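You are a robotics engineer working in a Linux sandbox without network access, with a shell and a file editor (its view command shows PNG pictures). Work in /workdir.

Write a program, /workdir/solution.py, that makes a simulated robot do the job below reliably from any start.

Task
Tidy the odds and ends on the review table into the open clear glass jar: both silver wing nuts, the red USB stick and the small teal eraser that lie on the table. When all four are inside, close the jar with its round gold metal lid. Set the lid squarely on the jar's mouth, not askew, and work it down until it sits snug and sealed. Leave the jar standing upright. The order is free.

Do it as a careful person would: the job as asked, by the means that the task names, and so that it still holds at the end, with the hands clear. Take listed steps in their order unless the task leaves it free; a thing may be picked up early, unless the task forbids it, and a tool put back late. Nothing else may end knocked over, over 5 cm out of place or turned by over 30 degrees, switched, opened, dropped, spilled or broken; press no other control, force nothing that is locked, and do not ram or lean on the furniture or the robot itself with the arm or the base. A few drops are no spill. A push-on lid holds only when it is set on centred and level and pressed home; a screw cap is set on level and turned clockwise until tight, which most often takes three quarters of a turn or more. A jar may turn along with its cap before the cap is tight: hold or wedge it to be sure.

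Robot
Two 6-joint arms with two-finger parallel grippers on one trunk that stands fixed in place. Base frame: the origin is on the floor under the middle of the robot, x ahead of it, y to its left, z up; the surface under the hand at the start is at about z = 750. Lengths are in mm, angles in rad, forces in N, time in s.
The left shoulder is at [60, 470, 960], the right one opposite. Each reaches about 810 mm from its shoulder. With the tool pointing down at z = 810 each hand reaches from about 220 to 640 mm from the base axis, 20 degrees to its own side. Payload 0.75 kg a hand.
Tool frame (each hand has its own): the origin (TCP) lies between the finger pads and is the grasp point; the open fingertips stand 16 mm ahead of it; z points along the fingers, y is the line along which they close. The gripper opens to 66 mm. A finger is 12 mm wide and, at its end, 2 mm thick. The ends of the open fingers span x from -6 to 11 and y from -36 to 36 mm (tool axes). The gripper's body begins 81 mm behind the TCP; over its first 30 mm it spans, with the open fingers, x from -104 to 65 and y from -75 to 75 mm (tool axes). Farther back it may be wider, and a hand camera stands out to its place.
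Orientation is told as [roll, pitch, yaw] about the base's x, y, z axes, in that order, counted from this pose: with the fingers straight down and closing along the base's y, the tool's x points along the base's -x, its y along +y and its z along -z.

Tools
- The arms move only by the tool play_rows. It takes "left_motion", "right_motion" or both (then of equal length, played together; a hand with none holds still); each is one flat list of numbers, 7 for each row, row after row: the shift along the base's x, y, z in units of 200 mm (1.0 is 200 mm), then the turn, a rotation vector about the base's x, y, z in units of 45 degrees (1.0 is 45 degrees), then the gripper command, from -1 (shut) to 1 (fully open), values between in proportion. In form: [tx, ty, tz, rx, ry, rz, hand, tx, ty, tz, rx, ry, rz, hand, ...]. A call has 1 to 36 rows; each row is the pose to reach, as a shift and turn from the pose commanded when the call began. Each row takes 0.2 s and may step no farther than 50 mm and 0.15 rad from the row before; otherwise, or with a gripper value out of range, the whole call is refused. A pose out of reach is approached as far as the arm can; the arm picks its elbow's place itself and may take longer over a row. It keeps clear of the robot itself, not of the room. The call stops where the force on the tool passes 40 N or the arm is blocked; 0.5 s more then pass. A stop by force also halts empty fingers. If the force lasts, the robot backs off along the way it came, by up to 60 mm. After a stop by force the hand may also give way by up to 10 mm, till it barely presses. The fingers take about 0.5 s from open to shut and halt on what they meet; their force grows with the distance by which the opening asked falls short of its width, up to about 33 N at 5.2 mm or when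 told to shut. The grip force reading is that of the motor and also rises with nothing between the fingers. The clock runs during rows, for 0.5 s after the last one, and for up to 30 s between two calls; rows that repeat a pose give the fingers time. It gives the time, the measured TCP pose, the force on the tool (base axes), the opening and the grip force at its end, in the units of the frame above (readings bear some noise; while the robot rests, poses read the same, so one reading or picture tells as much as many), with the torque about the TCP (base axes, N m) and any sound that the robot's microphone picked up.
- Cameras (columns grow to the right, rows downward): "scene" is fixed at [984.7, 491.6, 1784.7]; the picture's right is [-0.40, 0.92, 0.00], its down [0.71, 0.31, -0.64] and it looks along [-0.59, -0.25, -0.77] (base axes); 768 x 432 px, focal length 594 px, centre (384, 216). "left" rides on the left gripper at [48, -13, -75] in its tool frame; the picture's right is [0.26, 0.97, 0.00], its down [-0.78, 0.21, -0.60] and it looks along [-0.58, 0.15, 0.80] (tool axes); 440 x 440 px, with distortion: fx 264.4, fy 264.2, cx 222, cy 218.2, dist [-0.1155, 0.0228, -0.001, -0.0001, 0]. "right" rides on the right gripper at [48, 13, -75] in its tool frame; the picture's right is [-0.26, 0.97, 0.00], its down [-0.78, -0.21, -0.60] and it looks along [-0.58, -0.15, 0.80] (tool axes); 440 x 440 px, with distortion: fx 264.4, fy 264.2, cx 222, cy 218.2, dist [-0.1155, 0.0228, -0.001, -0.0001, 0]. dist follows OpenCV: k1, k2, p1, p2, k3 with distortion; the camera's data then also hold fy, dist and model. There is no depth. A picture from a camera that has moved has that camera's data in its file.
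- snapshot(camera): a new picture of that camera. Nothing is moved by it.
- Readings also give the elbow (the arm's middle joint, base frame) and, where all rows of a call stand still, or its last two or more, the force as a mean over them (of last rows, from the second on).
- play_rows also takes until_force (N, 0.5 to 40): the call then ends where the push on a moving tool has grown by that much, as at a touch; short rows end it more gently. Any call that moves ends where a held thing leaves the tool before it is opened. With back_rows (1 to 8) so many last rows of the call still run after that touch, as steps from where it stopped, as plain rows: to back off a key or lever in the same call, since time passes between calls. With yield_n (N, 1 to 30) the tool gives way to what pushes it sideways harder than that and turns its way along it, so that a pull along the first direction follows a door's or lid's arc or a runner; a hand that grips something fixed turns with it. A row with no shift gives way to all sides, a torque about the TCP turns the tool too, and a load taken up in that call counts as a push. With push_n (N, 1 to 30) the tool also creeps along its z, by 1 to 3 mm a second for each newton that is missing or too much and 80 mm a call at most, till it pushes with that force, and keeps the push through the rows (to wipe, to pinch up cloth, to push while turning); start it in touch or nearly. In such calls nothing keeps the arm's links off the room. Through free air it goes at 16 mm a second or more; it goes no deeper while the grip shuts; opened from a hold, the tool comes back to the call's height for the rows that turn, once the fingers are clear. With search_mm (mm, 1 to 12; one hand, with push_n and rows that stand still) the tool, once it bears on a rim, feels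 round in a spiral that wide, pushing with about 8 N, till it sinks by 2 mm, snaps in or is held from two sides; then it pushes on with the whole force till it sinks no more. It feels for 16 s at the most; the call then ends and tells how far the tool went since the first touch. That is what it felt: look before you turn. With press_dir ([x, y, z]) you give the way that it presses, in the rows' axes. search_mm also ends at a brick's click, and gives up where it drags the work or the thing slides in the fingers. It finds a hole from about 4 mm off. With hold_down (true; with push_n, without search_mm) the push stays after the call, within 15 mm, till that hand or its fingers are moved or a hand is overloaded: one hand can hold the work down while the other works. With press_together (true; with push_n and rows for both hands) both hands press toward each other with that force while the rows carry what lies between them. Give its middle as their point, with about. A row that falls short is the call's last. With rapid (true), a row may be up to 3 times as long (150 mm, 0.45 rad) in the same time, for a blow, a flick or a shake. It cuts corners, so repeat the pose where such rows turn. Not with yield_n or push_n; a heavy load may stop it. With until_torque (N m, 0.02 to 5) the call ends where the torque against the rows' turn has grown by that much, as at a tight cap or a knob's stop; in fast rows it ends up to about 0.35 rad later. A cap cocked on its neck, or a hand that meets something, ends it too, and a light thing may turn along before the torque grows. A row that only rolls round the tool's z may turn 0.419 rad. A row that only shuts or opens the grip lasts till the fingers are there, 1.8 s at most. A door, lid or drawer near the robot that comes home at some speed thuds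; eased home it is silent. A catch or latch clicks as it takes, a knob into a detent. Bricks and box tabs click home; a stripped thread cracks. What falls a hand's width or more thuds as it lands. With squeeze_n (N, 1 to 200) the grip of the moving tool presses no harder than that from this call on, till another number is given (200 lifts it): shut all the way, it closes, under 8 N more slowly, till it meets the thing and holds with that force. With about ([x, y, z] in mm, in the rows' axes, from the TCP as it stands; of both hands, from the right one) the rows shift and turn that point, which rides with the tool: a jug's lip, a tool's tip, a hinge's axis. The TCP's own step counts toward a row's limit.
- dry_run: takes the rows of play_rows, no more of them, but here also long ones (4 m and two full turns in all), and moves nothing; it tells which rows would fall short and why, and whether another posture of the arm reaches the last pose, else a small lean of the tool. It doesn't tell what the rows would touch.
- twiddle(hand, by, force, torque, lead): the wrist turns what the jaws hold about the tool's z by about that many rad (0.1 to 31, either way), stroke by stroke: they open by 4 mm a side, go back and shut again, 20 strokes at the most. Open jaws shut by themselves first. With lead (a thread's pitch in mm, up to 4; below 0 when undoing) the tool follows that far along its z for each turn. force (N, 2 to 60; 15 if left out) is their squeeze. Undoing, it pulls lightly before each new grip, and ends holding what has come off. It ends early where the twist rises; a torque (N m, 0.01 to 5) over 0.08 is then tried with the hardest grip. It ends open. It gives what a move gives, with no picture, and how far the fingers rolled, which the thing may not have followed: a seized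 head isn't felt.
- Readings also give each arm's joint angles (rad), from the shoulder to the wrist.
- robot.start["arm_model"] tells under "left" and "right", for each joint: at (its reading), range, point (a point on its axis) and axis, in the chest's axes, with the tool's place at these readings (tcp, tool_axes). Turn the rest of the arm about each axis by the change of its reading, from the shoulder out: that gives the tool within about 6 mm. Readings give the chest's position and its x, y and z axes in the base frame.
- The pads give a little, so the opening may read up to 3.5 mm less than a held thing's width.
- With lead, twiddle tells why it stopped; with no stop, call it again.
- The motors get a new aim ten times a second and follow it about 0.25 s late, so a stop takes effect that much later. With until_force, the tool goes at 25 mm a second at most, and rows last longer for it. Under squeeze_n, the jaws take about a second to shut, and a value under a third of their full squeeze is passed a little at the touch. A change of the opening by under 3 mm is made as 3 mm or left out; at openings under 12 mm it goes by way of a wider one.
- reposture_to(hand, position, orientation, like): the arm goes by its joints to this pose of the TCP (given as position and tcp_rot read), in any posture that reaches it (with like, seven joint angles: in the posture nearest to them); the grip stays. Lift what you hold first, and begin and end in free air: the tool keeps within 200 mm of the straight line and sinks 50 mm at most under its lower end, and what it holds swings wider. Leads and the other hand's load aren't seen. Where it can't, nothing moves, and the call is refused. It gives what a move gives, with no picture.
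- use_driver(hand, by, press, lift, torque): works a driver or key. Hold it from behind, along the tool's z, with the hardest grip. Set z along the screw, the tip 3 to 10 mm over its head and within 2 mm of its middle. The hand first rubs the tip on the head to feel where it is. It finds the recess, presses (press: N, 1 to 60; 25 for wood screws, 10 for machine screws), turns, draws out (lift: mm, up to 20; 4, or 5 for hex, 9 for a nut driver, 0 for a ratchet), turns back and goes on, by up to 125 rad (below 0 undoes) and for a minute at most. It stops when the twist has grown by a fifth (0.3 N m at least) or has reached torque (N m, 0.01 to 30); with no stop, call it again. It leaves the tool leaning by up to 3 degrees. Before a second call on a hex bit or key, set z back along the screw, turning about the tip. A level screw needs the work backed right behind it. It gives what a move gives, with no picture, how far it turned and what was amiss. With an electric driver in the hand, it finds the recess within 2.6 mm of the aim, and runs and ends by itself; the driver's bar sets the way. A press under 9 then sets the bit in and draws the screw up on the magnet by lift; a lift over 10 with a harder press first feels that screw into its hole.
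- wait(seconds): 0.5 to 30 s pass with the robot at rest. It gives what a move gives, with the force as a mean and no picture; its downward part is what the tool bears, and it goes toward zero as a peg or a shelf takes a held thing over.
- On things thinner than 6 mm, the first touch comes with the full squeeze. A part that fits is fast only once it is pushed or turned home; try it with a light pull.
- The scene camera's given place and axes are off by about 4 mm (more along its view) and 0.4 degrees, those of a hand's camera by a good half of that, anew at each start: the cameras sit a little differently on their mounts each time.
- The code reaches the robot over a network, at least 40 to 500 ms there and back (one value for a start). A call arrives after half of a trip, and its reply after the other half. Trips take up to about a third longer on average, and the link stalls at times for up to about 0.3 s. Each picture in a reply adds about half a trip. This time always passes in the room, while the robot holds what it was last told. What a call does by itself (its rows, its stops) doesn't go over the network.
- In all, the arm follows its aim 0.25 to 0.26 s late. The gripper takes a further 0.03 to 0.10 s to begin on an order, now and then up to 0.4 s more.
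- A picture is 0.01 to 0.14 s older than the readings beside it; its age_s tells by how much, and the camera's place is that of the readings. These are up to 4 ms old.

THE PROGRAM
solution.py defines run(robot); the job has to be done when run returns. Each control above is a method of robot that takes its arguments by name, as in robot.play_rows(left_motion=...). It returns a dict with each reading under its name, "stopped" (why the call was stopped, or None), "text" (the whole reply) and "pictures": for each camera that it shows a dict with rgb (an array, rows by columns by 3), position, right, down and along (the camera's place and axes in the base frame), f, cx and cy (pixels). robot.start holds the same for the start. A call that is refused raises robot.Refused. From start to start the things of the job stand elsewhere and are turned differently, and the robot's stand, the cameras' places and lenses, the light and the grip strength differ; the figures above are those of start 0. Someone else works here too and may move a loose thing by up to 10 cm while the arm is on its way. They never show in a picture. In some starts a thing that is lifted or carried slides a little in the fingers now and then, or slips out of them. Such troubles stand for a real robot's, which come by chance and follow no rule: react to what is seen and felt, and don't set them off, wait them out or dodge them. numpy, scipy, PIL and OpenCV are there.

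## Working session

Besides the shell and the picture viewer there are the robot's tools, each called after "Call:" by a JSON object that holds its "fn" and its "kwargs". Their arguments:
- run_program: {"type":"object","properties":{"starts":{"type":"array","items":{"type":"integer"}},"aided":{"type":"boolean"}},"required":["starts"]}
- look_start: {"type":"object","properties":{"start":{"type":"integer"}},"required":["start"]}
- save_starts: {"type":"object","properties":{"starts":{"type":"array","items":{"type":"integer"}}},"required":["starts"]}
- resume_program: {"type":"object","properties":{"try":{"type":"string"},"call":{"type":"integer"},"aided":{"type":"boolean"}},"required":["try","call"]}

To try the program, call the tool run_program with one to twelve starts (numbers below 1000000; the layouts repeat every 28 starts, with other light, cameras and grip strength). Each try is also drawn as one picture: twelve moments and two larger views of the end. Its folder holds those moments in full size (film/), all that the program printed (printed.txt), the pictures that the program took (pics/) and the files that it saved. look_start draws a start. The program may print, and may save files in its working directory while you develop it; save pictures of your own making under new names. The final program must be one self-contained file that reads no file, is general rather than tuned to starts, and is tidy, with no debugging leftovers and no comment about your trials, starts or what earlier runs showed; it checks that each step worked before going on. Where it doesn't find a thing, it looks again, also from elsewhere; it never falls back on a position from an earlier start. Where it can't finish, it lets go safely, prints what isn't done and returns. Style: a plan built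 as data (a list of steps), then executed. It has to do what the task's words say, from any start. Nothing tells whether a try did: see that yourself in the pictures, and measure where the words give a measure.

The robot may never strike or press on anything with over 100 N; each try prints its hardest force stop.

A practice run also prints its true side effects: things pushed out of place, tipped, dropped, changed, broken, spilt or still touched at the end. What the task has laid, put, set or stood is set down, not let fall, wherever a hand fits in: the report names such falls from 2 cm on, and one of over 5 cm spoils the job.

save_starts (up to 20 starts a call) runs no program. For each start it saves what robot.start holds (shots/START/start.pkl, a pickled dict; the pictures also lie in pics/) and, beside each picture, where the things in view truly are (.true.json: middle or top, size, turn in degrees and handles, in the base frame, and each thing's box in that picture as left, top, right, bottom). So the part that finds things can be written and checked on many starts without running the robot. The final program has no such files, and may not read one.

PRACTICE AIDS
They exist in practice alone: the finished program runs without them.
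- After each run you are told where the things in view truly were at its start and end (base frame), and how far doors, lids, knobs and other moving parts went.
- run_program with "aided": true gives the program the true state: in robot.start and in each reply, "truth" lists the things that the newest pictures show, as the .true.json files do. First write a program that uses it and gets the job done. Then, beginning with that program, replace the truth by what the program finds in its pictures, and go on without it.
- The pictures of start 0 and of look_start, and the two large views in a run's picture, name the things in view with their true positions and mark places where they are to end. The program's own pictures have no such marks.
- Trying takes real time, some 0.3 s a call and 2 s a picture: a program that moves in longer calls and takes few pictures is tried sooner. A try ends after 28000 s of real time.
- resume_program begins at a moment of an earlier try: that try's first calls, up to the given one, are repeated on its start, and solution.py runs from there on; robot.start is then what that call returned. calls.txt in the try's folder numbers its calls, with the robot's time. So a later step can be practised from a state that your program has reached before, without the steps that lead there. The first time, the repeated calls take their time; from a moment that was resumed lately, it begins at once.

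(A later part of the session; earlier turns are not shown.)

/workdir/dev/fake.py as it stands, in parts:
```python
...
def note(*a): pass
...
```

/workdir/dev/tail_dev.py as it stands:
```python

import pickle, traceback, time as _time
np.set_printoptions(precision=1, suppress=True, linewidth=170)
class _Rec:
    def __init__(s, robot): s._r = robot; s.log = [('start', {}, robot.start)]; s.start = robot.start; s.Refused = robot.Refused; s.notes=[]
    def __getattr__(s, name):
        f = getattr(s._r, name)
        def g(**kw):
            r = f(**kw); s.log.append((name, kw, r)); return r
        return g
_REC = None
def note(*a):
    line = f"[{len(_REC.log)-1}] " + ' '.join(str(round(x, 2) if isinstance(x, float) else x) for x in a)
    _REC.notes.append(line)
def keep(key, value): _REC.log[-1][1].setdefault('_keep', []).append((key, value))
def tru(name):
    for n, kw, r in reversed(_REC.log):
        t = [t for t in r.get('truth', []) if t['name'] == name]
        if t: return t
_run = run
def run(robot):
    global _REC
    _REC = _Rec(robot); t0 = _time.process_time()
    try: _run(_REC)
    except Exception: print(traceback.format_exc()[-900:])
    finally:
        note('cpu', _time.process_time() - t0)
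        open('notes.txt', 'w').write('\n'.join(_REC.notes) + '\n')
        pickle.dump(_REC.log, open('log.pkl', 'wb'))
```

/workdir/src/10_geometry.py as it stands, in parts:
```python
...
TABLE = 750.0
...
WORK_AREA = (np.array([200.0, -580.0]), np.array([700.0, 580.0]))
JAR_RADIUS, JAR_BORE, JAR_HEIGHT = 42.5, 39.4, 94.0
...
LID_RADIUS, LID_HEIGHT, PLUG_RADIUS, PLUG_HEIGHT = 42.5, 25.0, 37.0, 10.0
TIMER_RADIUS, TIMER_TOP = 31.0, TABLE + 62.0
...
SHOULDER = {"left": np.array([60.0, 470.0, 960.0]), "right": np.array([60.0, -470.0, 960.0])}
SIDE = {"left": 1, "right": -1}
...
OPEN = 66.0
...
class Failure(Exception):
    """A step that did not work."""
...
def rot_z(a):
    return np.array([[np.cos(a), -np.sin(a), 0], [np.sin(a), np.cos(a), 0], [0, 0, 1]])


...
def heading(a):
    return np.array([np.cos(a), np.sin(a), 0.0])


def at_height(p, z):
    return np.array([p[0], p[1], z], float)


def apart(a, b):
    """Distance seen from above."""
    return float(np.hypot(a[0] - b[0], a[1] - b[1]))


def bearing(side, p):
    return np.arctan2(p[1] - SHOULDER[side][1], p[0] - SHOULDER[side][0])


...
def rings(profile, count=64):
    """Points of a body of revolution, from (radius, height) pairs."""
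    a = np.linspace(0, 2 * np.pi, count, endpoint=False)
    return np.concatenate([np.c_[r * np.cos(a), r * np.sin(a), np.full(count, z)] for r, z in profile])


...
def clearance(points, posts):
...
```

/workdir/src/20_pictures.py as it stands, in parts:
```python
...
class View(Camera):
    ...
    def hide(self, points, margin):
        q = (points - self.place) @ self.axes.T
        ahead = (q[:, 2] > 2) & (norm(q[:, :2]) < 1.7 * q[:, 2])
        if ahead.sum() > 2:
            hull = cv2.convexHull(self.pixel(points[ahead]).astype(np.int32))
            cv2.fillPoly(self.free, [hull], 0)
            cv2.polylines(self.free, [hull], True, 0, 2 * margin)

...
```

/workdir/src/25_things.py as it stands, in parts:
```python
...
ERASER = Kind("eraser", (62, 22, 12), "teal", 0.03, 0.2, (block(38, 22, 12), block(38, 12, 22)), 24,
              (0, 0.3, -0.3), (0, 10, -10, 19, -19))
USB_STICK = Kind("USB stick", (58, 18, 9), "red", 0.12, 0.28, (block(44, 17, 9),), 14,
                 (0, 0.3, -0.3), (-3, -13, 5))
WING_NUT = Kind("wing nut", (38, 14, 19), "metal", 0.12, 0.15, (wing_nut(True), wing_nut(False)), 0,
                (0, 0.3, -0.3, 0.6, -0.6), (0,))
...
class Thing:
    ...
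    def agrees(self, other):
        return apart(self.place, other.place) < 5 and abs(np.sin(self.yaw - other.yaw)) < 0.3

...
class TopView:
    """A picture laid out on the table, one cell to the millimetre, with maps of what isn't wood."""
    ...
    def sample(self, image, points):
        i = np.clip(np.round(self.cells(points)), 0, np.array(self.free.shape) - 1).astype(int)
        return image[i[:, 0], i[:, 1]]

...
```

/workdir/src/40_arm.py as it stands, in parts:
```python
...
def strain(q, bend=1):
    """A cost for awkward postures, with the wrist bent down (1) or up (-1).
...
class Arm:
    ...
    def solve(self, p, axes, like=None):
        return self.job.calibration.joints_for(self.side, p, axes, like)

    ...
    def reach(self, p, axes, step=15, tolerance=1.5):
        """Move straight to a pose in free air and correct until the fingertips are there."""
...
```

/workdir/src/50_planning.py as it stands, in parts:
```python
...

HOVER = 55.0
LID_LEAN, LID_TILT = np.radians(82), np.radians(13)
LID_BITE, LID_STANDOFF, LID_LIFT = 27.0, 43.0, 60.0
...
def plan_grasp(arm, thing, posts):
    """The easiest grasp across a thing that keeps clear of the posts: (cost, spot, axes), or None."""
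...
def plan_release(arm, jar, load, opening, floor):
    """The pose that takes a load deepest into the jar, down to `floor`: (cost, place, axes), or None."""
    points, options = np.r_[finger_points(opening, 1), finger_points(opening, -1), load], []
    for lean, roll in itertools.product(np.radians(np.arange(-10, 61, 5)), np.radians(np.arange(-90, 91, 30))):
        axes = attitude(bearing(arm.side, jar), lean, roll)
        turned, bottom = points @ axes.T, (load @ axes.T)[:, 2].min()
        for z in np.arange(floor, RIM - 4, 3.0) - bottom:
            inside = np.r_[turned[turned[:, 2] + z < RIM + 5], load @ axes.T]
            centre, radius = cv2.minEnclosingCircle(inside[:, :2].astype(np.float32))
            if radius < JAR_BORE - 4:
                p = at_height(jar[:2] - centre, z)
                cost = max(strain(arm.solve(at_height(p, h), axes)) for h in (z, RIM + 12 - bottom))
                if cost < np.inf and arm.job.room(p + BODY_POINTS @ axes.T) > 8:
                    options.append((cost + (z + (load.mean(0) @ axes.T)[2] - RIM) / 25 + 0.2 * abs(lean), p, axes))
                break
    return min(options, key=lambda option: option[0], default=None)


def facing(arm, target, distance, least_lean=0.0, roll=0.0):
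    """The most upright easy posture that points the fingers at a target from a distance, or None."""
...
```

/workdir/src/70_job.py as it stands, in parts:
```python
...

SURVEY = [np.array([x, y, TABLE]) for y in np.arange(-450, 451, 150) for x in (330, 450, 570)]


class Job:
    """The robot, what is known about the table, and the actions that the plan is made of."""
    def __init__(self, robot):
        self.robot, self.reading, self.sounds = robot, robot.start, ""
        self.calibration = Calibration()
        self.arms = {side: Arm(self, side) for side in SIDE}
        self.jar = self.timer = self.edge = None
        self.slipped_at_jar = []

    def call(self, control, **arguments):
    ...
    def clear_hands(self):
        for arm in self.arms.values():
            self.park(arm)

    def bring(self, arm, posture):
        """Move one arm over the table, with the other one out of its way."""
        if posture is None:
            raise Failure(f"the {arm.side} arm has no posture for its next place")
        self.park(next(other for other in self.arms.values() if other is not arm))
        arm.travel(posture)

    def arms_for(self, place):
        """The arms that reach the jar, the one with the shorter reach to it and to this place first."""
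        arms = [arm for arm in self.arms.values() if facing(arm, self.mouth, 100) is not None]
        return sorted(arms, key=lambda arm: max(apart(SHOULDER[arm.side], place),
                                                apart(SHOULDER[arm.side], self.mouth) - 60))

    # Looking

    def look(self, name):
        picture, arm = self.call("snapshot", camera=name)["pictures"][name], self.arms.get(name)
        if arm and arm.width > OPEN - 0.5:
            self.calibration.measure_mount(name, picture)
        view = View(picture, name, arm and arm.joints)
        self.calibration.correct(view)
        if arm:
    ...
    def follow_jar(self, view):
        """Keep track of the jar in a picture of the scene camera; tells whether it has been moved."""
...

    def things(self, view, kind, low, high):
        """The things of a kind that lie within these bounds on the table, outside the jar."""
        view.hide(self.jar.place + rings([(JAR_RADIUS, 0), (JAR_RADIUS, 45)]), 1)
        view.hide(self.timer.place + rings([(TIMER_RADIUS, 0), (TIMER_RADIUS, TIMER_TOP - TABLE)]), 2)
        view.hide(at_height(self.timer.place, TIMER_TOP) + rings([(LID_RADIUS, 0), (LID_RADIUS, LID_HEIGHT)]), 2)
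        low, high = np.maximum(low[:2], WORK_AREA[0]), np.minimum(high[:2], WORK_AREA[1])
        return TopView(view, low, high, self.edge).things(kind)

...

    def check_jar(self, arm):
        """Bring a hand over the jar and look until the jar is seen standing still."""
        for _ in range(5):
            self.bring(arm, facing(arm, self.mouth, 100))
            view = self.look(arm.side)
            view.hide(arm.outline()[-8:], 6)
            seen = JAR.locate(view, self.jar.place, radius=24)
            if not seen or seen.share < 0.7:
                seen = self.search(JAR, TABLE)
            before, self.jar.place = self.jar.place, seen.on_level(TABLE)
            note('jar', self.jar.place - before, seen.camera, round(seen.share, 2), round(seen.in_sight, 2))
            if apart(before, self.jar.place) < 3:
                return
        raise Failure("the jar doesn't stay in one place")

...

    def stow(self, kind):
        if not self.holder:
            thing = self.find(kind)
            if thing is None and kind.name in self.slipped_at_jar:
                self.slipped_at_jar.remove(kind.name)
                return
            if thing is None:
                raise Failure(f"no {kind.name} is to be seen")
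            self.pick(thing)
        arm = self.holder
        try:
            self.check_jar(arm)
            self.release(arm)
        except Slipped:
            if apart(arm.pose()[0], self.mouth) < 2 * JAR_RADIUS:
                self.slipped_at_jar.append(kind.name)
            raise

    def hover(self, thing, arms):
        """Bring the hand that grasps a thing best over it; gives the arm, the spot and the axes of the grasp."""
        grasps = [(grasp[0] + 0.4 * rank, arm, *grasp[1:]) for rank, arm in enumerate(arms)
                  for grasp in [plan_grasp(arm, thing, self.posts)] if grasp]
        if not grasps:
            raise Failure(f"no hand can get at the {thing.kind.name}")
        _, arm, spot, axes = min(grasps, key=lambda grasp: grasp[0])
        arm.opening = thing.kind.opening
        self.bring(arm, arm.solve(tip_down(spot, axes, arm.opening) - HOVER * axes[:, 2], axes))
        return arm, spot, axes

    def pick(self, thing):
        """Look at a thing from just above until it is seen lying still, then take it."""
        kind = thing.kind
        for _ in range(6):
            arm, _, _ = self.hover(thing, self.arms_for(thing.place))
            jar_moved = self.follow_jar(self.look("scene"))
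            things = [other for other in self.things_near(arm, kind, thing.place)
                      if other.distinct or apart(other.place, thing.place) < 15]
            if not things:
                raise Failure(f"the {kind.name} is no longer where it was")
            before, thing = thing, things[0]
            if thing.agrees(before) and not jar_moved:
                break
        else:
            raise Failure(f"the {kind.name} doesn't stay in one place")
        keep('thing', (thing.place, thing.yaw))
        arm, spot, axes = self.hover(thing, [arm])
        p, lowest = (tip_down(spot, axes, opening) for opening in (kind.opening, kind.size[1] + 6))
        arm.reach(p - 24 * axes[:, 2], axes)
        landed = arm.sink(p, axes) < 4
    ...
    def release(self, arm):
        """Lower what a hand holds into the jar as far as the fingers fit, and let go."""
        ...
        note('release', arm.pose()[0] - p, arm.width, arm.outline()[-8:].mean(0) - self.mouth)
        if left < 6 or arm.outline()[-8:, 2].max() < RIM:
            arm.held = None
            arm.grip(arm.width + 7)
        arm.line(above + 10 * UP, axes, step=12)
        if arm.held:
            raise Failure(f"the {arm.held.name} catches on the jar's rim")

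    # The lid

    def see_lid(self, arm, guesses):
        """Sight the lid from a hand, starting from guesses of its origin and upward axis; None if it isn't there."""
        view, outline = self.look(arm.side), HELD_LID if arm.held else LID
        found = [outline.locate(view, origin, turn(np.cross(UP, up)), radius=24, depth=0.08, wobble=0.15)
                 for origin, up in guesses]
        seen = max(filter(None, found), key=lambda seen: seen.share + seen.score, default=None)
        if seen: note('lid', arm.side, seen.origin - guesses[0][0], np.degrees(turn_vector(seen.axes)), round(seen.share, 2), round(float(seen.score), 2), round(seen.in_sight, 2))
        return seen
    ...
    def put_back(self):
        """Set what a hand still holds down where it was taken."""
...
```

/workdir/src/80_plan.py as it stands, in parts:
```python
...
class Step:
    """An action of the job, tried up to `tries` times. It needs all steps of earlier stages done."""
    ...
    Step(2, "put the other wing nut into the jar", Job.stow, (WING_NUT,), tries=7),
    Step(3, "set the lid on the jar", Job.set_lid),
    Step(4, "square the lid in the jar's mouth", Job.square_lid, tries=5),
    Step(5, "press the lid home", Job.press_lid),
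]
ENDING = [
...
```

```bash
cd /workdir; python3 - <<'EOF'
p='src/50_planning.py'; s=open(p).read()
s=s.replace("HOVER = 55.0\n","HOVER, JAR_REACH = 55.0, 730.0\n")
s=s.replace('''        turned, bottom = points @ axes.T, (load @ axes.T)[:, 2].min()
''','''        if abs(axes[2, 1]) > 0.5:
            continue
        turned, bottom = points @ axes.T, (load @ axes.T)[:, 2].min()
''')
s=s.replace('''    """The pose that takes a load deepest into the jar, down to `floor`: (cost, place, axes), or None."""
''','''    """The pose that takes a load deepest into the jar, down to `floor`: (cost, place, axes), or None.

    The fingers stay side by side, so that the load can't come to lie on one of them.
    """
''')
open(p,'w').write(s)

p='src/70_job.py'; s=open(p).read()
s=s.replace('''        self.slipped_at_jar = []
''','''        self.rolls = itertools.cycle((0, 0.5, -0.5))
        self.slipped_at_jar = []
''')
old=s[s.index("    def arms_for(self, place):"):s.index("    # Looking")]
new='''    def reaches_jar(self, arm):
        return apart(SHOULDER[arm.side], self.mouth) < JAR_REACH

    def arms_for(self, place):
        """Both arms, the one with the shorter reach to this place and to the jar first."""
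        return sorted(self.arms.values(), key=lambda arm: max(apart(SHOULDER[arm.side], place),
                                                              apart(SHOULDER[arm.side], self.mouth) - 60))

'''
s=s.replace(old,new)
old=s[s.index("    def things(self, view, kind, low, high):"):s.index("    def check_jar(")]
new='''    def top_view(self, view, low, high):
        """A picture laid out on the table within these bounds, without the jar's contents and the timer."""
        view.hide(self.jar.place + rings([(JAR_RADIUS, 0), (JAR_RADIUS, 45)]), 1)
        view.hide(self.timer.place + rings([(TIMER_RADIUS, 0), (TIMER_RADIUS, TIMER_TOP - TABLE)]), 2)
        view.hide(at_height(self.timer.place, TIMER_TOP) + rings([(LID_RADIUS, 0), (LID_RADIUS, LID_HEIGHT)]), 2)
        return TopView(view, np.maximum(low[:2], WORK_AREA[0]), np.minimum(high[:2], WORK_AREA[1]), self.edge)

    def things_near(self, arm, kinds, place):
        """What a hand's camera plainly shows of these kinds around a place, nearest first."""
        top = self.top_view(self.look(arm.side), place - 140, place + 140)
        things = [thing for kind in kinds for thing in top.things(kind) if thing.plain]
        note('near', kinds[0].name, place[:2], [(t.place[:2], round(np.degrees(t.yaw)), round(t.score, 2), round(float(t.strength), 2), round(float(t.crowding), 2), int(t.whole), int(t.distinct)) for t in things])
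        return sorted(things, key=lambda thing: apart(thing.place, place))

    def look_closely(self, kinds, place):
        """The thing nearest to a place that is surely of one of these kinds, seen from a new angle; or None."""
        roll = next(self.rolls)
        for arm in self.arms_for(place):
            posture = facing(arm, place, 135, roll=roll)
            if posture is not None:
                arm.opening = OPEN
                self.bring(arm, posture)
                return next((thing for thing in self.things_near(arm, kinds, place) if thing.distinct), None)
        return None

    def likely_places(self, kind):
        """Where the scene camera suggests such a thing, and then every part of the table."""
        tried = []
        for _ in range(5):
            self.clear_hands()
            view = self.look("scene")
            self.follow_jar(view)
            things = [thing for thing in self.top_view(view, *WORK_AREA).things(kind)
                      if all(apart(thing.place, place) > 25 for place in tried)]
            note('scene', kind.name, [(t.place[:2], round(t.score, 2), round(float(t.promise), 2)) for t in things[:3]])
            if not things:
                break
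            tried.append(things[0].place)
            yield tried[-1]
        for y, ahead in itertools.product(range(-450, 451, 150), (60, 170, 280)):
            yield np.array([self.edge + ahead, y, TABLE])

    def find(self, kinds, places):
        """A thing of these kinds that a hand's camera has seen whole and from close by, or None."""
        for place in places:
            for _ in range(3):
                thing = self.look_closely(kinds, place)
                if thing is None:
                    break
                if apart(thing.place, place) < (50 if thing.whole else 10):
                    return thing
                place = thing.place
        return None

'''
s=s.replace(old,new)
s=s.replace("SURVEY = [np.array([x, y, TABLE]) for y in np.arange(-450, 451, 150) for x in (330, 450, 570)]\n\n\n","")
old=s[s.index("    def stow(self, kind):"):s.index("    def hover(")]
new='''    def stow(self, kind):
        """Find a thing of this kind on the table and put it into the jar."""
        if not self.holder:
            thing = self.find([kind], self.likely_places(kind))
            if thing is None and kind.name in self.slipped_at_jar:
                self.slipped_at_jar.remove(kind.name)
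                return
            if thing is None:
                raise Failure(f"no {kind.name} is to be seen")
            self.pick(thing)
        arm = self.holder
        if not self.reaches_jar(arm):
            self.lay_between(arm)
            raise Failure(f"the {kind.name} has to change hands")
        try:
            self.check_jar(arm)
            self.release(arm)
        except Slipped:
            if apart(arm.pose()[0], self.mouth) < 2 * JAR_RADIUS:
                self.slipped_at_jar.append(kind.name)
            raise

    def stow_strays(self):
        """Look all around the jar for a thing that has missed it, and put that in."""
        while not self.holder:
            around = [self.jar.place + 85 * heading(a) for a in (-1.1, np.pi, 1.1)]
            thing = self.find([ERASER, USB_STICK, WING_NUT], around)
            if thing is None:
                return
            self.pick(thing)
        ...

'''
new=new[:new.index("    def stow_strays")]+'''    def stow_strays(self):
        """Look all around the jar for a thing that has missed it, and put that in."""
        self.put_back()
        around = [self.jar.place + 85 * heading(a) for a in (-1.1, np.pi, 1.1)]
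        thing = self.find([ERASER, USB_STICK, WING_NUT], around)
        if thing:
            self.stow(thing.kind)
            raise Failure(f"the {thing.kind.name} had missed the jar")

'''
s=s.replace(old,new)
s=s.replace("grasps = [(grasp[0] + 0.4 * rank, arm, *grasp[1:]) for rank, arm in enumerate(arms)\n                  for grasp in [plan_grasp(arm, thing, self.posts)] if grasp]",
"grasps = [(grasp[0] + 0.4 * rank - 9 * self.reaches_jar(arm), arm, *grasp[1:])\n                  for rank, arm in enumerate(arms) if (grasp := plan_grasp(arm, thing, self.posts))]")
old=s[s.index("            things = [other for other in self.things_near(arm, kind, thing.place)"):s.index("            if thing.agrees(before) and not jar_moved:")]
new='''            near = [other for other in self.things_near(arm, [kind], thing.place)
                    if other.distinct or apart(other.place, thing.place) < 15]
            before, thing = thing, near[0] if near else self.look_closely([kind], thing.place)
            if thing is None:
                raise Failure(f"the {kind.name} is no longer where it was")
'''
s=s.replace(old,new)
s=s.replace('''    # The lid
''','''    def lay_between(self, arm):
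        """Lay what a hand holds on a bare spot of the table that both arms reach."""
        self.clear_hands()
        top = self.top_view(self.look("scene"), *WORK_AREA)
        patch = rings([(radius, 0) for radius in range(0, 46, 3)])
        (p, axes), options = arm.held.taken_at, []
        for ahead, aside in itertools.product(range(60, 181, 30), range(-60, 181, 30)):
            spot = np.array([self.edge + ahead, SIDE[arm.side] * aside, TABLE])
            pose = at_height(spot, p[2]), rot_z(bearing(arm.side, spot) - bearing(arm.side, p)) @ axes
            cost = (4 * top.sample(top.maps["pale"], spot + patch).max() - clearance(spot[None], self.posts) / 30
                    + strain(arm.solve(*pose)) + max(apart(spot, shoulder) for shoulder in SHOULDER.values()) / 80)
            options.append((cost, pose))
        arm.held.taken_at = min(options, key=lambda option: option[0])[1]
        note('between', arm.held.taken_at[0], sorted(round(float(o[0]),2) for o in options)[:5])
        self.put_back()

    # The lid
''')
open(p,'w').write(s)
p='src/80_plan.py'; s=open(p).read()
s=s.replace('''    Step(3, "set the lid on the jar", Job.set_lid),
    Step(4, "square the lid in the jar's mouth", Job.square_lid, tries=5),
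    Step(5, "press the lid home", Job.press_lid),
''','''    Step(3, "make sure that nothing has missed the jar", Job.stow_strays),
    Step(4, "set the lid on the jar", Job.set_lid),
    Step(5, "square the lid in the jar's mouth", Job.square_lid, tries=5),
    Step(6, "press the lid home", Job.press_lid),
''')
open(p,'w').write(s)
EOF
python3 --version; grep -n "stow_strays" -A9 src/70_job.py
```

```text
Python 3.13.15
235:    def stow_strays(self):
236-        """Look all around the jar for a thing that has missed it, and put that in."""
237-        self.put_back()
238-        around = [self.jar.place + 85 * heading(a) for a in (-1.1, np.pi, 1.1)]
239-        thing = self.find([ERASER, USB_STICK, WING_NUT], around)
240-        if thing:
241-            self.stow(thing.kind)
242-            raise Failure(f"the {thing.kind.name} had missed the jar")
243-
244-    def hover(self, thing, arms):
```

```bash
cd /workdir; wc -l src/*.py; cat dev/build.sh; cat src/70_job.py
```

```text
  177 src/10_geometry.py
  252 src/20_pictures.py
  194 src/25_things.py
  106 src/30_calibration.py
  202 src/40_arm.py
  129 src/50_planning.py
  494 src/70_job.py
   49 src/80_plan.py
 1603 total
#!/bin/bash
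cd /workdir; cat "$@" dev/tail_dev.py > solution.py; python3 -m py_compile solution.py
# ---------------------------------------------------------------- the job

class Job:
    """The robot, what is known about the table, and the actions that the plan is made of."""

    def __init__(self, robot):
        self.robot, self.reading, self.sounds = robot, robot.start, ""
        self.calibration = Calibration()
        self.arms = {side: Arm(self, side) for side in SIDE}
        self.jar = self.timer = self.edge = None
        self.rolls = itertools.cycle((0, 0.5, -0.5))
        self.slipped_at_jar = []

    def call(self, control, **arguments):
        try:
            reply = getattr(self.robot, control)(**arguments)
        except self.robot.Refused as refusal:
            raise Failure(f"{control} is refused: {refusal}") from refusal
        self.sounds += str(reply.get("heard") or "")
        if "time" in reply:
            self.reading = reply
        return reply

    # Getting about

    @property
    def posts(self):
        return [post for post in (self.jar, self.timer) if post]

    @property
    def mouth(self):
        return at_height(self.jar.place, RIM)

    @property
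    def holder(self):
        return next((arm for arm in self.arms.values() if arm.held), None)

    def room(self, points):
        return min(clearance(points, self.posts), points[:, 2].min() - TABLE - 15)

    def park(self, arm):
        place = SHOULDER[arm.side] + [220, 0, 40]
        if norm(arm.pose()[0] - place) > 40:
            arm.travel(arm.solve(place, attitude(0, 0)))

    def clear_hands(self):
        for arm in self.arms.values():
            self.park(arm)

    def bring(self, arm, posture):
        """Move one arm over the table, with the other one out of its way."""
        if posture is None:
            raise Failure(f"the {arm.side} arm has no posture for its next place")
        self.park(next(other for other in self.arms.values() if other is not arm))
        arm.travel(posture)

    def reaches_jar(self, arm):
        return apart(SHOULDER[arm.side], self.mouth) < JAR_REACH

    def arms_for(self, place):
        """Both arms, the one with the shorter reach to this place and to the jar first."""
        return sorted(self.arms.values(), key=lambda arm: max(apart(SHOULDER[arm.side], place),
                                                              apart(SHOULDER[arm.side], self.mouth) - 60))

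    # Looking

    def look(self, name):
        picture, arm = self.call("snapshot", camera=name)["pictures"][name], self.arms.get(name)
        if arm and arm.width > OPEN - 0.5:
            self.calibration.measure_mount(name, picture)
        view = View(picture, name, arm and arm.joints)
        self.calibration.correct(view)
        if arm:
            p, axes = arm.pose()
            for side in (1, -1):
                view.hide(p + finger_points(arm.width, side) @ axes.T, 6)
        return view

    def overviews(self):
        """Pictures of the whole table: the scene camera's, and for as long as needed the hands'."""
        self.clear_hands()
        yield self.look("scene")
        for reach, arm in itertools.product((150, 0, 300), self.arms.values()):
            self.bring(arm, facing(arm, np.array([420, SIDE[arm.side] * reach, TABLE]), 290, least_lean=0.3))
            yield self.look(arm.side)

    def search(self, outline, z, views=None):
        """Sight the jar or the lid anywhere on the table."""
        for view in views or self.overviews():
            for seen in outline.search(view, z):
                at_timer = outline is JAR and apart(seen.origin, self.timer.place) < JAR_RADIUS + TIMER_RADIUS
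                if seen.score * seen.share > outline.least_score and not at_timer:
                    return seen
        if not views:
            raise Failure(f"the {outline.name} isn't to be seen")
        return None

    def follow_jar(self, view):
        """Keep track of the jar in a picture of the scene camera; tells whether it has been moved."""
        if JAR.locate(view, self.jar.place, radius=6, depth=0, wobble=0.01):
            return False
        seen = self.search(JAR, TABLE, [view])
        moved = seen is not None and apart(seen.on_level(TABLE), self.jar.place) > 15
        if moved:
            self.jar.place = seen.on_level(TABLE)
            note('jar moved', self.jar.place, seen.score, seen.share)
        return moved

    def top_view(self, view, low, high):
        """A picture laid out on the table within these bounds, without the jar's contents and the timer."""
        view.hide(self.jar.place + rings([(JAR_RADIUS, 0), (JAR_RADIUS, 45)]), 1)
        view.hide(self.timer.place + rings([(TIMER_RADIUS, 0), (TIMER_RADIUS, TIMER_TOP - TABLE)]), 2)
        view.hide(at_height(self.timer.place, TIMER_TOP) + rings([(LID_RADIUS, 0), (LID_RADIUS, LID_HEIGHT)]), 2)
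        return TopView(view, np.maximum(low[:2], WORK_AREA[0]), np.minimum(high[:2], WORK_AREA[1]), self.edge)

    def things_near(self, arm, kinds, place):
        """What a hand's camera plainly shows of these kinds around a place, nearest first."""
        top = self.top_view(self.look(arm.side), place - 140, place + 140)
        things = [thing for kind in kinds for thing in top.things(kind) if thing.plain]
        note('near', kinds[0].name, place[:2], [(t.place[:2], round(np.degrees(t.yaw)), round(t.score, 2), round(float(t.strength), 2), round(float(t.crowding), 2), int(t.whole), int(t.distinct)) for t in things])
        return sorted(things, key=lambda thing: apart(thing.place, place))

    def look_closely(self, kinds, place):
        """The thing nearest to a place that is surely of one of these kinds, seen from a new angle; or None."""
        roll = next(self.rolls)
        for arm in self.arms_for(place):
            posture = facing(arm, place, 135, roll=roll)
            if posture is not None:
                arm.opening = OPEN
                self.bring(arm, posture)
                return next((thing for thing in self.things_near(arm, kinds, place) if thing.distinct), None)
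        return None

    def likely_places(self, kind):
        """Where the scene camera suggests such a thing, and then every part of the table."""
        tried = []
        for _ in range(5):
            self.clear_hands()
            view = self.look("scene")
            self.follow_jar(view)
            things = [thing for thing in self.top_view(view, *WORK_AREA).things(kind)
                      if all(apart(thing.place, place) > 25 for place in tried)]
            note('scene', kind.name, [(t.place[:2], round(t.score, 2), round(float(t.promise), 2)) for t in things[:3]])
            if not things:
                break
            tried.append(things[0].place)
            yield tried[-1]
        for y, ahead in itertools.product(range(-450, 451, 150), (60, 170, 280)):
            yield np.array([self.edge + ahead, y, TABLE])

    def find(self, kinds, places):
        """A thing of these kinds that a hand's camera has seen whole and from close by, or None."""
        for place in places:
            for _ in range(3):
                thing = self.look_closely(kinds, place)
                if thing is None:
                    break
                if apart(thing.place, place) < (50 if thing.whole else 10):
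                    return thing
                place = thing.place
        return None

    def check_jar(self, arm):
        """Bring a hand over the jar and look until the jar is seen standing still."""
        for _ in range(5):
            self.bring(arm, facing(arm, self.mouth, 100))
            view = self.look(arm.side)
            view.hide(arm.outline()[-8:], 6)
            seen = JAR.locate(view, self.jar.place, radius=24)
            if not seen or seen.share < 0.7:
                seen = self.search(JAR, TABLE)
            before, self.jar.place = self.jar.place, seen.on_level(TABLE)
            note('jar', self.jar.place - before, seen.camera, round(seen.share, 2), round(seen.in_sight, 2))
            if apart(before, self.jar.place) < 3:
                return
        raise Failure("the jar doesn't stay in one place")

    # Calibrating

    def calibrate(self):
        """Find the jar and the lid, and fit the robot's errors to pictures of them from many postures."""
        self.calibration = calibration = Calibration()
        lid = self.search(LID, TIMER_TOP)
        self.timer = Post(at_height(lid.on_level(TIMER_TOP), TABLE), LID_RADIUS, TIMER_TOP + LID_HEIGHT)
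        jar = self.search(JAR, TABLE)
        self.jar = Post(jar.on_level(TABLE), JAR_RADIUS, RIM)
        marks = {JAR: calibration.landmark(self.jar.place), LID: calibration.landmark(lid.on_level(TIMER_TOP))}
        calibration.add(jar, marks[JAR])
        calibration.add(lid, marks[LID])
        for arm in self.arms["right"], self.arms["left"]:
            arm.opening = OPEN
            targets = [calibration.landmarks[mark] + outline.middle for outline, mark in marks.items()]
            for count, posture in enumerate(viewpoints(arm, targets, 6), 1):
                self.bring(arm, posture)
                view = self.look(arm.side)
                for outline, mark in marks.items():
                    seen = outline.locate(view, calibration.landmarks[mark], radius=36, depth=0.1)
                    if seen and seen.in_sight > 0.6:
                        calibration.add(seen, mark)
                if count in (2, 6):
                    calibration.solve()
        self.jar.place, self.timer.place = (at_height(calibration.landmarks[marks[o]], TABLE) for o in (JAR, LID))
        note('misfit', norm(calibration.misfits()), self.jar.place, self.timer.place)
        keep('cal', (calibration.error, calibration.mount_shifts, calibration.landmarks))
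        self.clear_hands()
        view = self.look("scene")
        self.edge = table_edge(view)
        if self.follow_jar(view) or not calibration.is_sound():
            raise Failure("the pictures of the jar and the lid don't agree")

    # Small things

    def stow(self, kind):
        """Find a thing of this kind on the table and put it into the jar."""
        if not self.holder:
            thing = self.find([kind], self.likely_places(kind))
            if thing is None and kind.name in self.slipped_at_jar:
                self.slipped_at_jar.remove(kind.name)
                return
            if thing is None:
                raise Failure(f"no {kind.name} is to be seen")
            self.pick(thing)
        arm = self.holder
        if not self.reaches_jar(arm):
            self.lay_between(arm)
            raise Failure(f"the {kind.name} has to change hands")
        try:
            self.check_jar(arm)
            self.release(arm)
        except Slipped:
            if apart(arm.pose()[0], self.mouth) < 2 * JAR_RADIUS:
                self.slipped_at_jar.append(kind.name)
            raise

    def stow_strays(self):
        """Look all around the jar for a thing that has missed it, and put that in."""
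        self.put_back()
        around = [self.jar.place + 85 * heading(a) for a in (-1.1, np.pi, 1.1)]
        thing = self.find([ERASER, USB_STICK, WING_NUT], around)
        if thing:
            self.stow(thing.kind)
            raise Failure(f"the {thing.kind.name} had missed the jar")

    def hover(self, thing, arms):
        """Bring the hand that grasps a thing best over it; gives the arm, the spot and the axes of the grasp."""
        grasps = [(grasp[0] + 0.4 * rank - 9 * self.reaches_jar(arm), arm, *grasp[1:])
                  for rank, arm in enumerate(arms) if (grasp := plan_grasp(arm, thing, self.posts))]
        if not grasps:
            raise Failure(f"no hand can get at the {thing.kind.name}")
        _, arm, spot, axes = min(grasps, key=lambda grasp: grasp[0])
        arm.opening = thing.kind.opening
        self.bring(arm, arm.solve(tip_down(spot, axes, arm.opening) - HOVER * axes[:, 2], axes))
        return arm, spot, axes

    def pick(self, thing):
        """Look at a thing from just above until it is seen lying still, then take it."""
        kind = thing.kind
        for _ in range(6):
            arm, _, _ = self.hover(thing, self.arms_for(thing.place))
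            jar_moved = self.follow_jar(self.look("scene"))
            near = [other for other in self.things_near(arm, [kind], thing.place)
                    if other.distinct or apart(other.place, thing.place) < 15]
            before, thing = thing, near[0] if near else self.look_closely([kind], thing.place)
            if thing is None:
                raise Failure(f"the {kind.name} is no longer where it was")
            if thing.agrees(before) and not jar_moved:
                break
        else:
            raise Failure(f"the {kind.name} doesn't stay in one place")
        keep('thing', (thing.place, thing.yaw))
        arm, spot, axes = self.hover(thing, [arm])
        p, lowest = (tip_down(spot, axes, opening) for opening in (kind.opening, kind.size[1] + 6))
        arm.reach(p - 24 * axes[:, 2], axes)
        landed = arm.sink(p, axes) < 4
        if landed and p[2] - lowest[2] > 1.5:
            arm.grip(kind.size[1] + 6)
            arm.sink(lowest, axes)
        if landed:
            arm.grip(0, 4)
        note('grip', arm.side, landed, arm.pose()[0] - lowest, arm.width, 'bank', np.degrees(np.arcsin(axes[2, 1])))
        if landed and 4 < arm.width < kind.size[1] + 7:
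            p, axes = arm.pose()
            points = (thing.corners() - p) @ axes
            arm.held = Load(kind.name, points - [0, points[:, 1].mean(), 0], (p, axes))
        else:
            arm.grip(kind.opening)
        arm.line(p - HOVER * axes[:, 2], axes, step=10)
        if not arm.held:
            raise Failure(f"the fingers have missed the {kind.name}")

    def release(self, arm):
        """Lower what a hand holds into the jar as far as the fingers fit, and let go."""
        load = arm.held.points
        plan = plan_release(arm, self.jar.place, load, arm.width + 7, JAR_FLOOR + 25)
        if plan is None:
            raise Failure(f"the {arm.held.name} can't be brought into the jar")
        _, p, axes = plan
        above = at_height(p, RIM + 12 - (load @ axes.T)[:, 2].min())
        self.bring(arm, arm.solve(above + 10 * UP, axes))
        arm.reach(above, axes, tolerance=2)
        left = arm.sink(p, axes, step=8)
        note('release', arm.pose()[0] - p, arm.width, arm.outline()[-8:].mean(0) - self.mouth)
        if left < 6 or arm.outline()[-8:, 2].max() < RIM:
            arm.held = None
            arm.grip(arm.width + 7)
        arm.line(above + 10 * UP, axes, step=12)
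        if arm.held:
            raise Failure(f"the {arm.held.name} catches on the jar's rim")

    def lay_between(self, arm):
        """Lay what a hand holds on a bare spot of the table that both arms reach."""
        self.clear_hands()
        top = self.top_view(self.look("scene"), *WORK_AREA)
        patch = rings([(radius, 0) for radius in range(0, 46, 3)])
        (p, axes), options = arm.held.taken_at, []
        for ahead, aside in itertools.product(range(60, 181, 30), range(-60, 181, 30)):
            spot = np.array([self.edge + ahead, SIDE[arm.side] * aside, TABLE])
            pose = at_height(spot, p[2]), rot_z(bearing(arm.side, spot) - bearing(arm.side, p)) @ axes
            cost = (4 * top.sample(top.maps["pale"], spot + patch).max() - clearance(spot[None], self.posts) / 30
                    + strain(arm.solve(*pose)) + max(apart(spot, shoulder) for shoulder in SHOULDER.values()) / 80)
            options.append((cost, pose))
        arm.held.taken_at = min(options, key=lambda option: option[0])[1]
        note('between', arm.held.taken_at[0], sorted(round(float(o[0]),2) for o in options)[:5])
        self.put_back()

    # The lid

    def see_lid(self, arm, guesses):
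        """Sight the lid from a hand, starting from guesses of its origin and upward axis; None if it isn't there."""
        view, outline = self.look(arm.side), HELD_LID if arm.held else LID
        found = [outline.locate(view, origin, turn(np.cross(UP, up)), radius=24, depth=0.08, wobble=0.15)
                 for origin, up in guesses]
        seen = max(filter(None, found), key=lambda seen: seen.share + seen.score, default=None)
        if seen: note('lid', arm.side, seen.origin - guesses[0][0], np.degrees(turn_vector(seen.axes)), round(seen.share, 2), round(float(seen.score), 2), round(seen.in_sight, 2))
        return seen

    def plan_lid(self):
        """The arm and the way of holding that best suit both taking the lid and setting it on."""
        lid, options = at_height(self.timer.place, TIMER_TOP), []
        for arm, way in itertools.product(self.arms.values(), (1, -1)):
            take = plan_sideways(arm, lid, 0, lid_hold(way), [self.jar])
            put = plan_sideways(arm, self.mouth, LID_TILT, lid_hold(way, 0.04), [Post(lid, TIMER_RADIUS, TIMER_TOP)])
            if take and put:
                options.append((take[0] + put[0] + 0.3 * (way == SIDE[arm.side]), arm, *take[1:]))
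        if not options:
            raise Failure("no hand can carry the lid to the jar")
        return min(options, key=lambda option: option[0])[1:]

    def take_lid(self):
        """Pinch the lid by its top and its underside, where it juts out over the timer, and lift it."""
        for _ in range(5):
            arm, p, axes, ahead = self.plan_lid()
            arm.opening, lid = OPEN, at_height(self.timer.place, TIMER_TOP)
            self.bring(arm, arm.solve(p - LID_STANDOFF * ahead, axes))
            seen = self.see_lid(arm, [(lid, UP)]) or self.search(LID, TIMER_TOP)
            self.timer.place = at_height(seen.origin, TABLE)
            if norm(seen.origin - lid) < 4:
                break
        else:
            raise Failure("the lid doesn't stay in one place")
        p, arm.opening = p + seen.origin - lid + 4 * UP, LID_HEIGHT + 20
        arm.reach(p - 24 * ahead, axes)
        arm.line(p, axes, step=5)
        note('lid in', arm.pose()[0] - p, arm.width, arm.friction * 100)
        arm.grip(0, 5)
        note('lid grip', arm.pose()[0] - p, arm.width)
        if abs(arm.width - LID_HEIGHT) > 4:
            arm.grip(LID_HEIGHT + 20)
            arm.line(p - LID_STANDOFF * ahead, axes, step=5)
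            raise Failure("the fingers have missed the lid")
        p, axes = arm.pose()
        origin, up = lid_hold(np.sign(axes[2, 1]), 0.04)
        body = rings([(PLUG_RADIUS, 0), (LID_RADIUS, PLUG_HEIGHT), (LID_RADIUS, LID_HEIGHT)], 16)
        arm.held = Load("lid", origin + body @ np.array([[1, 0, 0], np.cross(up, [1, 0, 0]), up]), (p, axes))
        self.timer.radius, self.timer.top = TIMER_RADIUS, TIMER_TOP
        arm.line(p + LID_LIFT * UP, axes, step=8)

    def measure_hold(self, arm):
        """The held lid's origin and upward axis in tool axes, as the hand's camera shows them."""
        p, axes = arm.pose()
        holds = [lid_hold(np.sign(axes[2, 1]), slant) for slant in (0.04, 0.14, 0.25)]
        seen = self.see_lid(arm, [(p + axes @ (origin + [0, 0, 2]), axes @ up) for origin, up in holds])
        if seen is None:
            raise Failure("the lid isn't to be seen in the hand")
        return (seen.origin - p) @ axes, seen.axes[:, 2] @ axes

    def set_lid(self):
        """Dip the far side of the lid's plug into the mouth, and draw the fingers from under the near side."""
        if not self.holder:
            self.check_jar(self.arms_for(self.mouth)[0])
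            self.take_lid()
        arm, hold = self.holder, None
        for _ in range(5):
            jar_moved = hold is not None and self.follow_jar(self.look("scene"))
            before, hold = hold, self.measure_hold(arm)
            note('hold', hold[0], hold[1] * 100)
            plan = plan_sideways(arm, self.mouth + 2.5 * UP, LID_TILT, hold, [self.timer])
            if plan is None:
                raise Failure("the lid can't be brought onto the jar")
            _, p, axes, ahead = plan
            if before and norm(before[0] - hold[0]) < 2 and not jar_moved:
                break
            self.bring(arm, arm.solve(p + 40 * UP, axes))
            arm.reach(p + 20 * UP, axes)
        arm.reach(p + 12 * UP, axes, tolerance=1.2)
        arm.line(p, axes, step=3)
        note('lid down', arm.pose()[0] - p, arm.width)
        arm.held, self.jar.top, self.sounds = None, RIM + LID_HEIGHT, ""
        p = at_height(p, max(p[2], arm.pose()[0][2])) + 3.5 * axes[:, 1] * np.sign(axes[2, 1])
        path = arm.straight(p, axes, 1.0)
        arm.play(path + path[-1:] * 2, arm.width + 8)
        arm.line(p - 28 * ahead, axes, step=3)
        arm.line(p - LID_STANDOFF * ahead + LID_LIFT * UP, axes)

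    def lid_on_jar(self, arm):
        """Look at the lid on the jar; gives its sighting and whether it lies squarely in the mouth."""
        arm.opening = OPEN
        self.bring(arm, facing(arm, self.mouth + 10 * UP, 100, least_lean=0.45))
        ups = [UP] + [UP + 0.13 * heading(a) for a in np.arange(4) * np.pi / 2]
        seen = self.see_lid(arm, [(self.mouth - 7 * UP, up) for up in ups])
        if seen is None:
            self.clear_hands()
            self.follow_jar(self.look("scene"))
            raise Failure("the lid isn't on the jar")
        square = seen.tilt() < 0.06 and seen.origin[2] < RIM - 5
        if square:
            self.jar.place = at_height(seen.on_level(RIM - 8.5), TABLE)
        return seen, square

    def square_lid(self):
        """Where the lid's plug rides on the rim, push it toward the middle until it drops in."""
        arm = self.arms_for(self.mouth)[0]
        for overshoot in (0, 1, 2, 3):
            seen, square = self.lid_on_jar(arm)
            if square:
                return
            high_side = unit(at_height(-seen.axes[:, 2], 0))
            self.nudge(arm, high_side, apart(seen.origin, self.mouth) + 12, overshoot)
        raise Failure("the lid stays askew")

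    def nudge(self, arm, side, run_up, overshoot):
        """Sweep the shut fingertips in from one side, as far as a seated lid's edge."""
        edge = self.mouth + LID_RADIUS * side + 8 * UP
        posture = facing(arm, edge + run_up * side, 60)
        arm.opening = 0
        self.bring(arm, posture)
        axes = arm.pose(posture)[1]
        p = edge - axes @ TIP
        fingers = p + hand_points(0) @ axes.T
        nearest = ((fingers[fingers[:, 2] < RIM + 17] - edge) @ side).min()
        p -= (nearest + overshoot) * side
        arm.reach(p + run_up * side + 30 * UP, axes)
        arm.reach(p + run_up * side, axes)
        arm.line(p, axes, step=2)
        note('nudge', side, run_up, arm.pose()[0] - p, self.sounds)
        arm.line(p + 10 * side + 35 * UP, axes, step=8)

    def press_lid(self):
        """Press straight down on the lid's middle with the shut fingers, harder and harder until it snaps."""
        arm = self.arms_for(self.mouth)[0]
        top = self.mouth + (LID_HEIGHT - PLUG_HEIGHT) * UP
        posture = facing(arm, top, 50, least_lean=0.1)
        arm.opening = 0
        self.bring(arm, posture)
        axes = arm.pose(posture)[1]
        p = top - axes @ TIP
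        arm.reach(p + 14 * UP, axes)
        arm.line(p + 3 * UP, axes, step=3)
        free = arm.force
        note('free', free, arm.pose()[0] - p)
        for force in (3, 3, 3, 3, 15):
            if "snap" in self.sounds or apart(arm.pose()[0], p) > 7 or arm.push(-force * UP):
                break
            note('push', force, arm.force - free, arm.pose()[0] - p, self.sounds)
        arm.lead = np.zeros(6)
        arm.line(p + 40 * UP, axes)
        if "snap" not in self.sounds:
            raise Failure("the lid doesn't snap in")
        if not self.lid_on_jar(arm)[1]:
            raise Failure("the lid is askew")

    def put_back(self):
        """Set what a hand still holds down where it was taken."""
        arm = self.holder
        if arm:
            p, axes = arm.held.taken_at
            self.bring(arm, arm.solve(p + 40 * UP, axes))
            arm.reach(p + 15 * UP, axes)
            arm.sink(p, axes)
            arm.held = None
            arm.grip(arm.width + 12)
            arm.line(p - LID_STANDOFF * axes[:, 2], axes, step=5)
```

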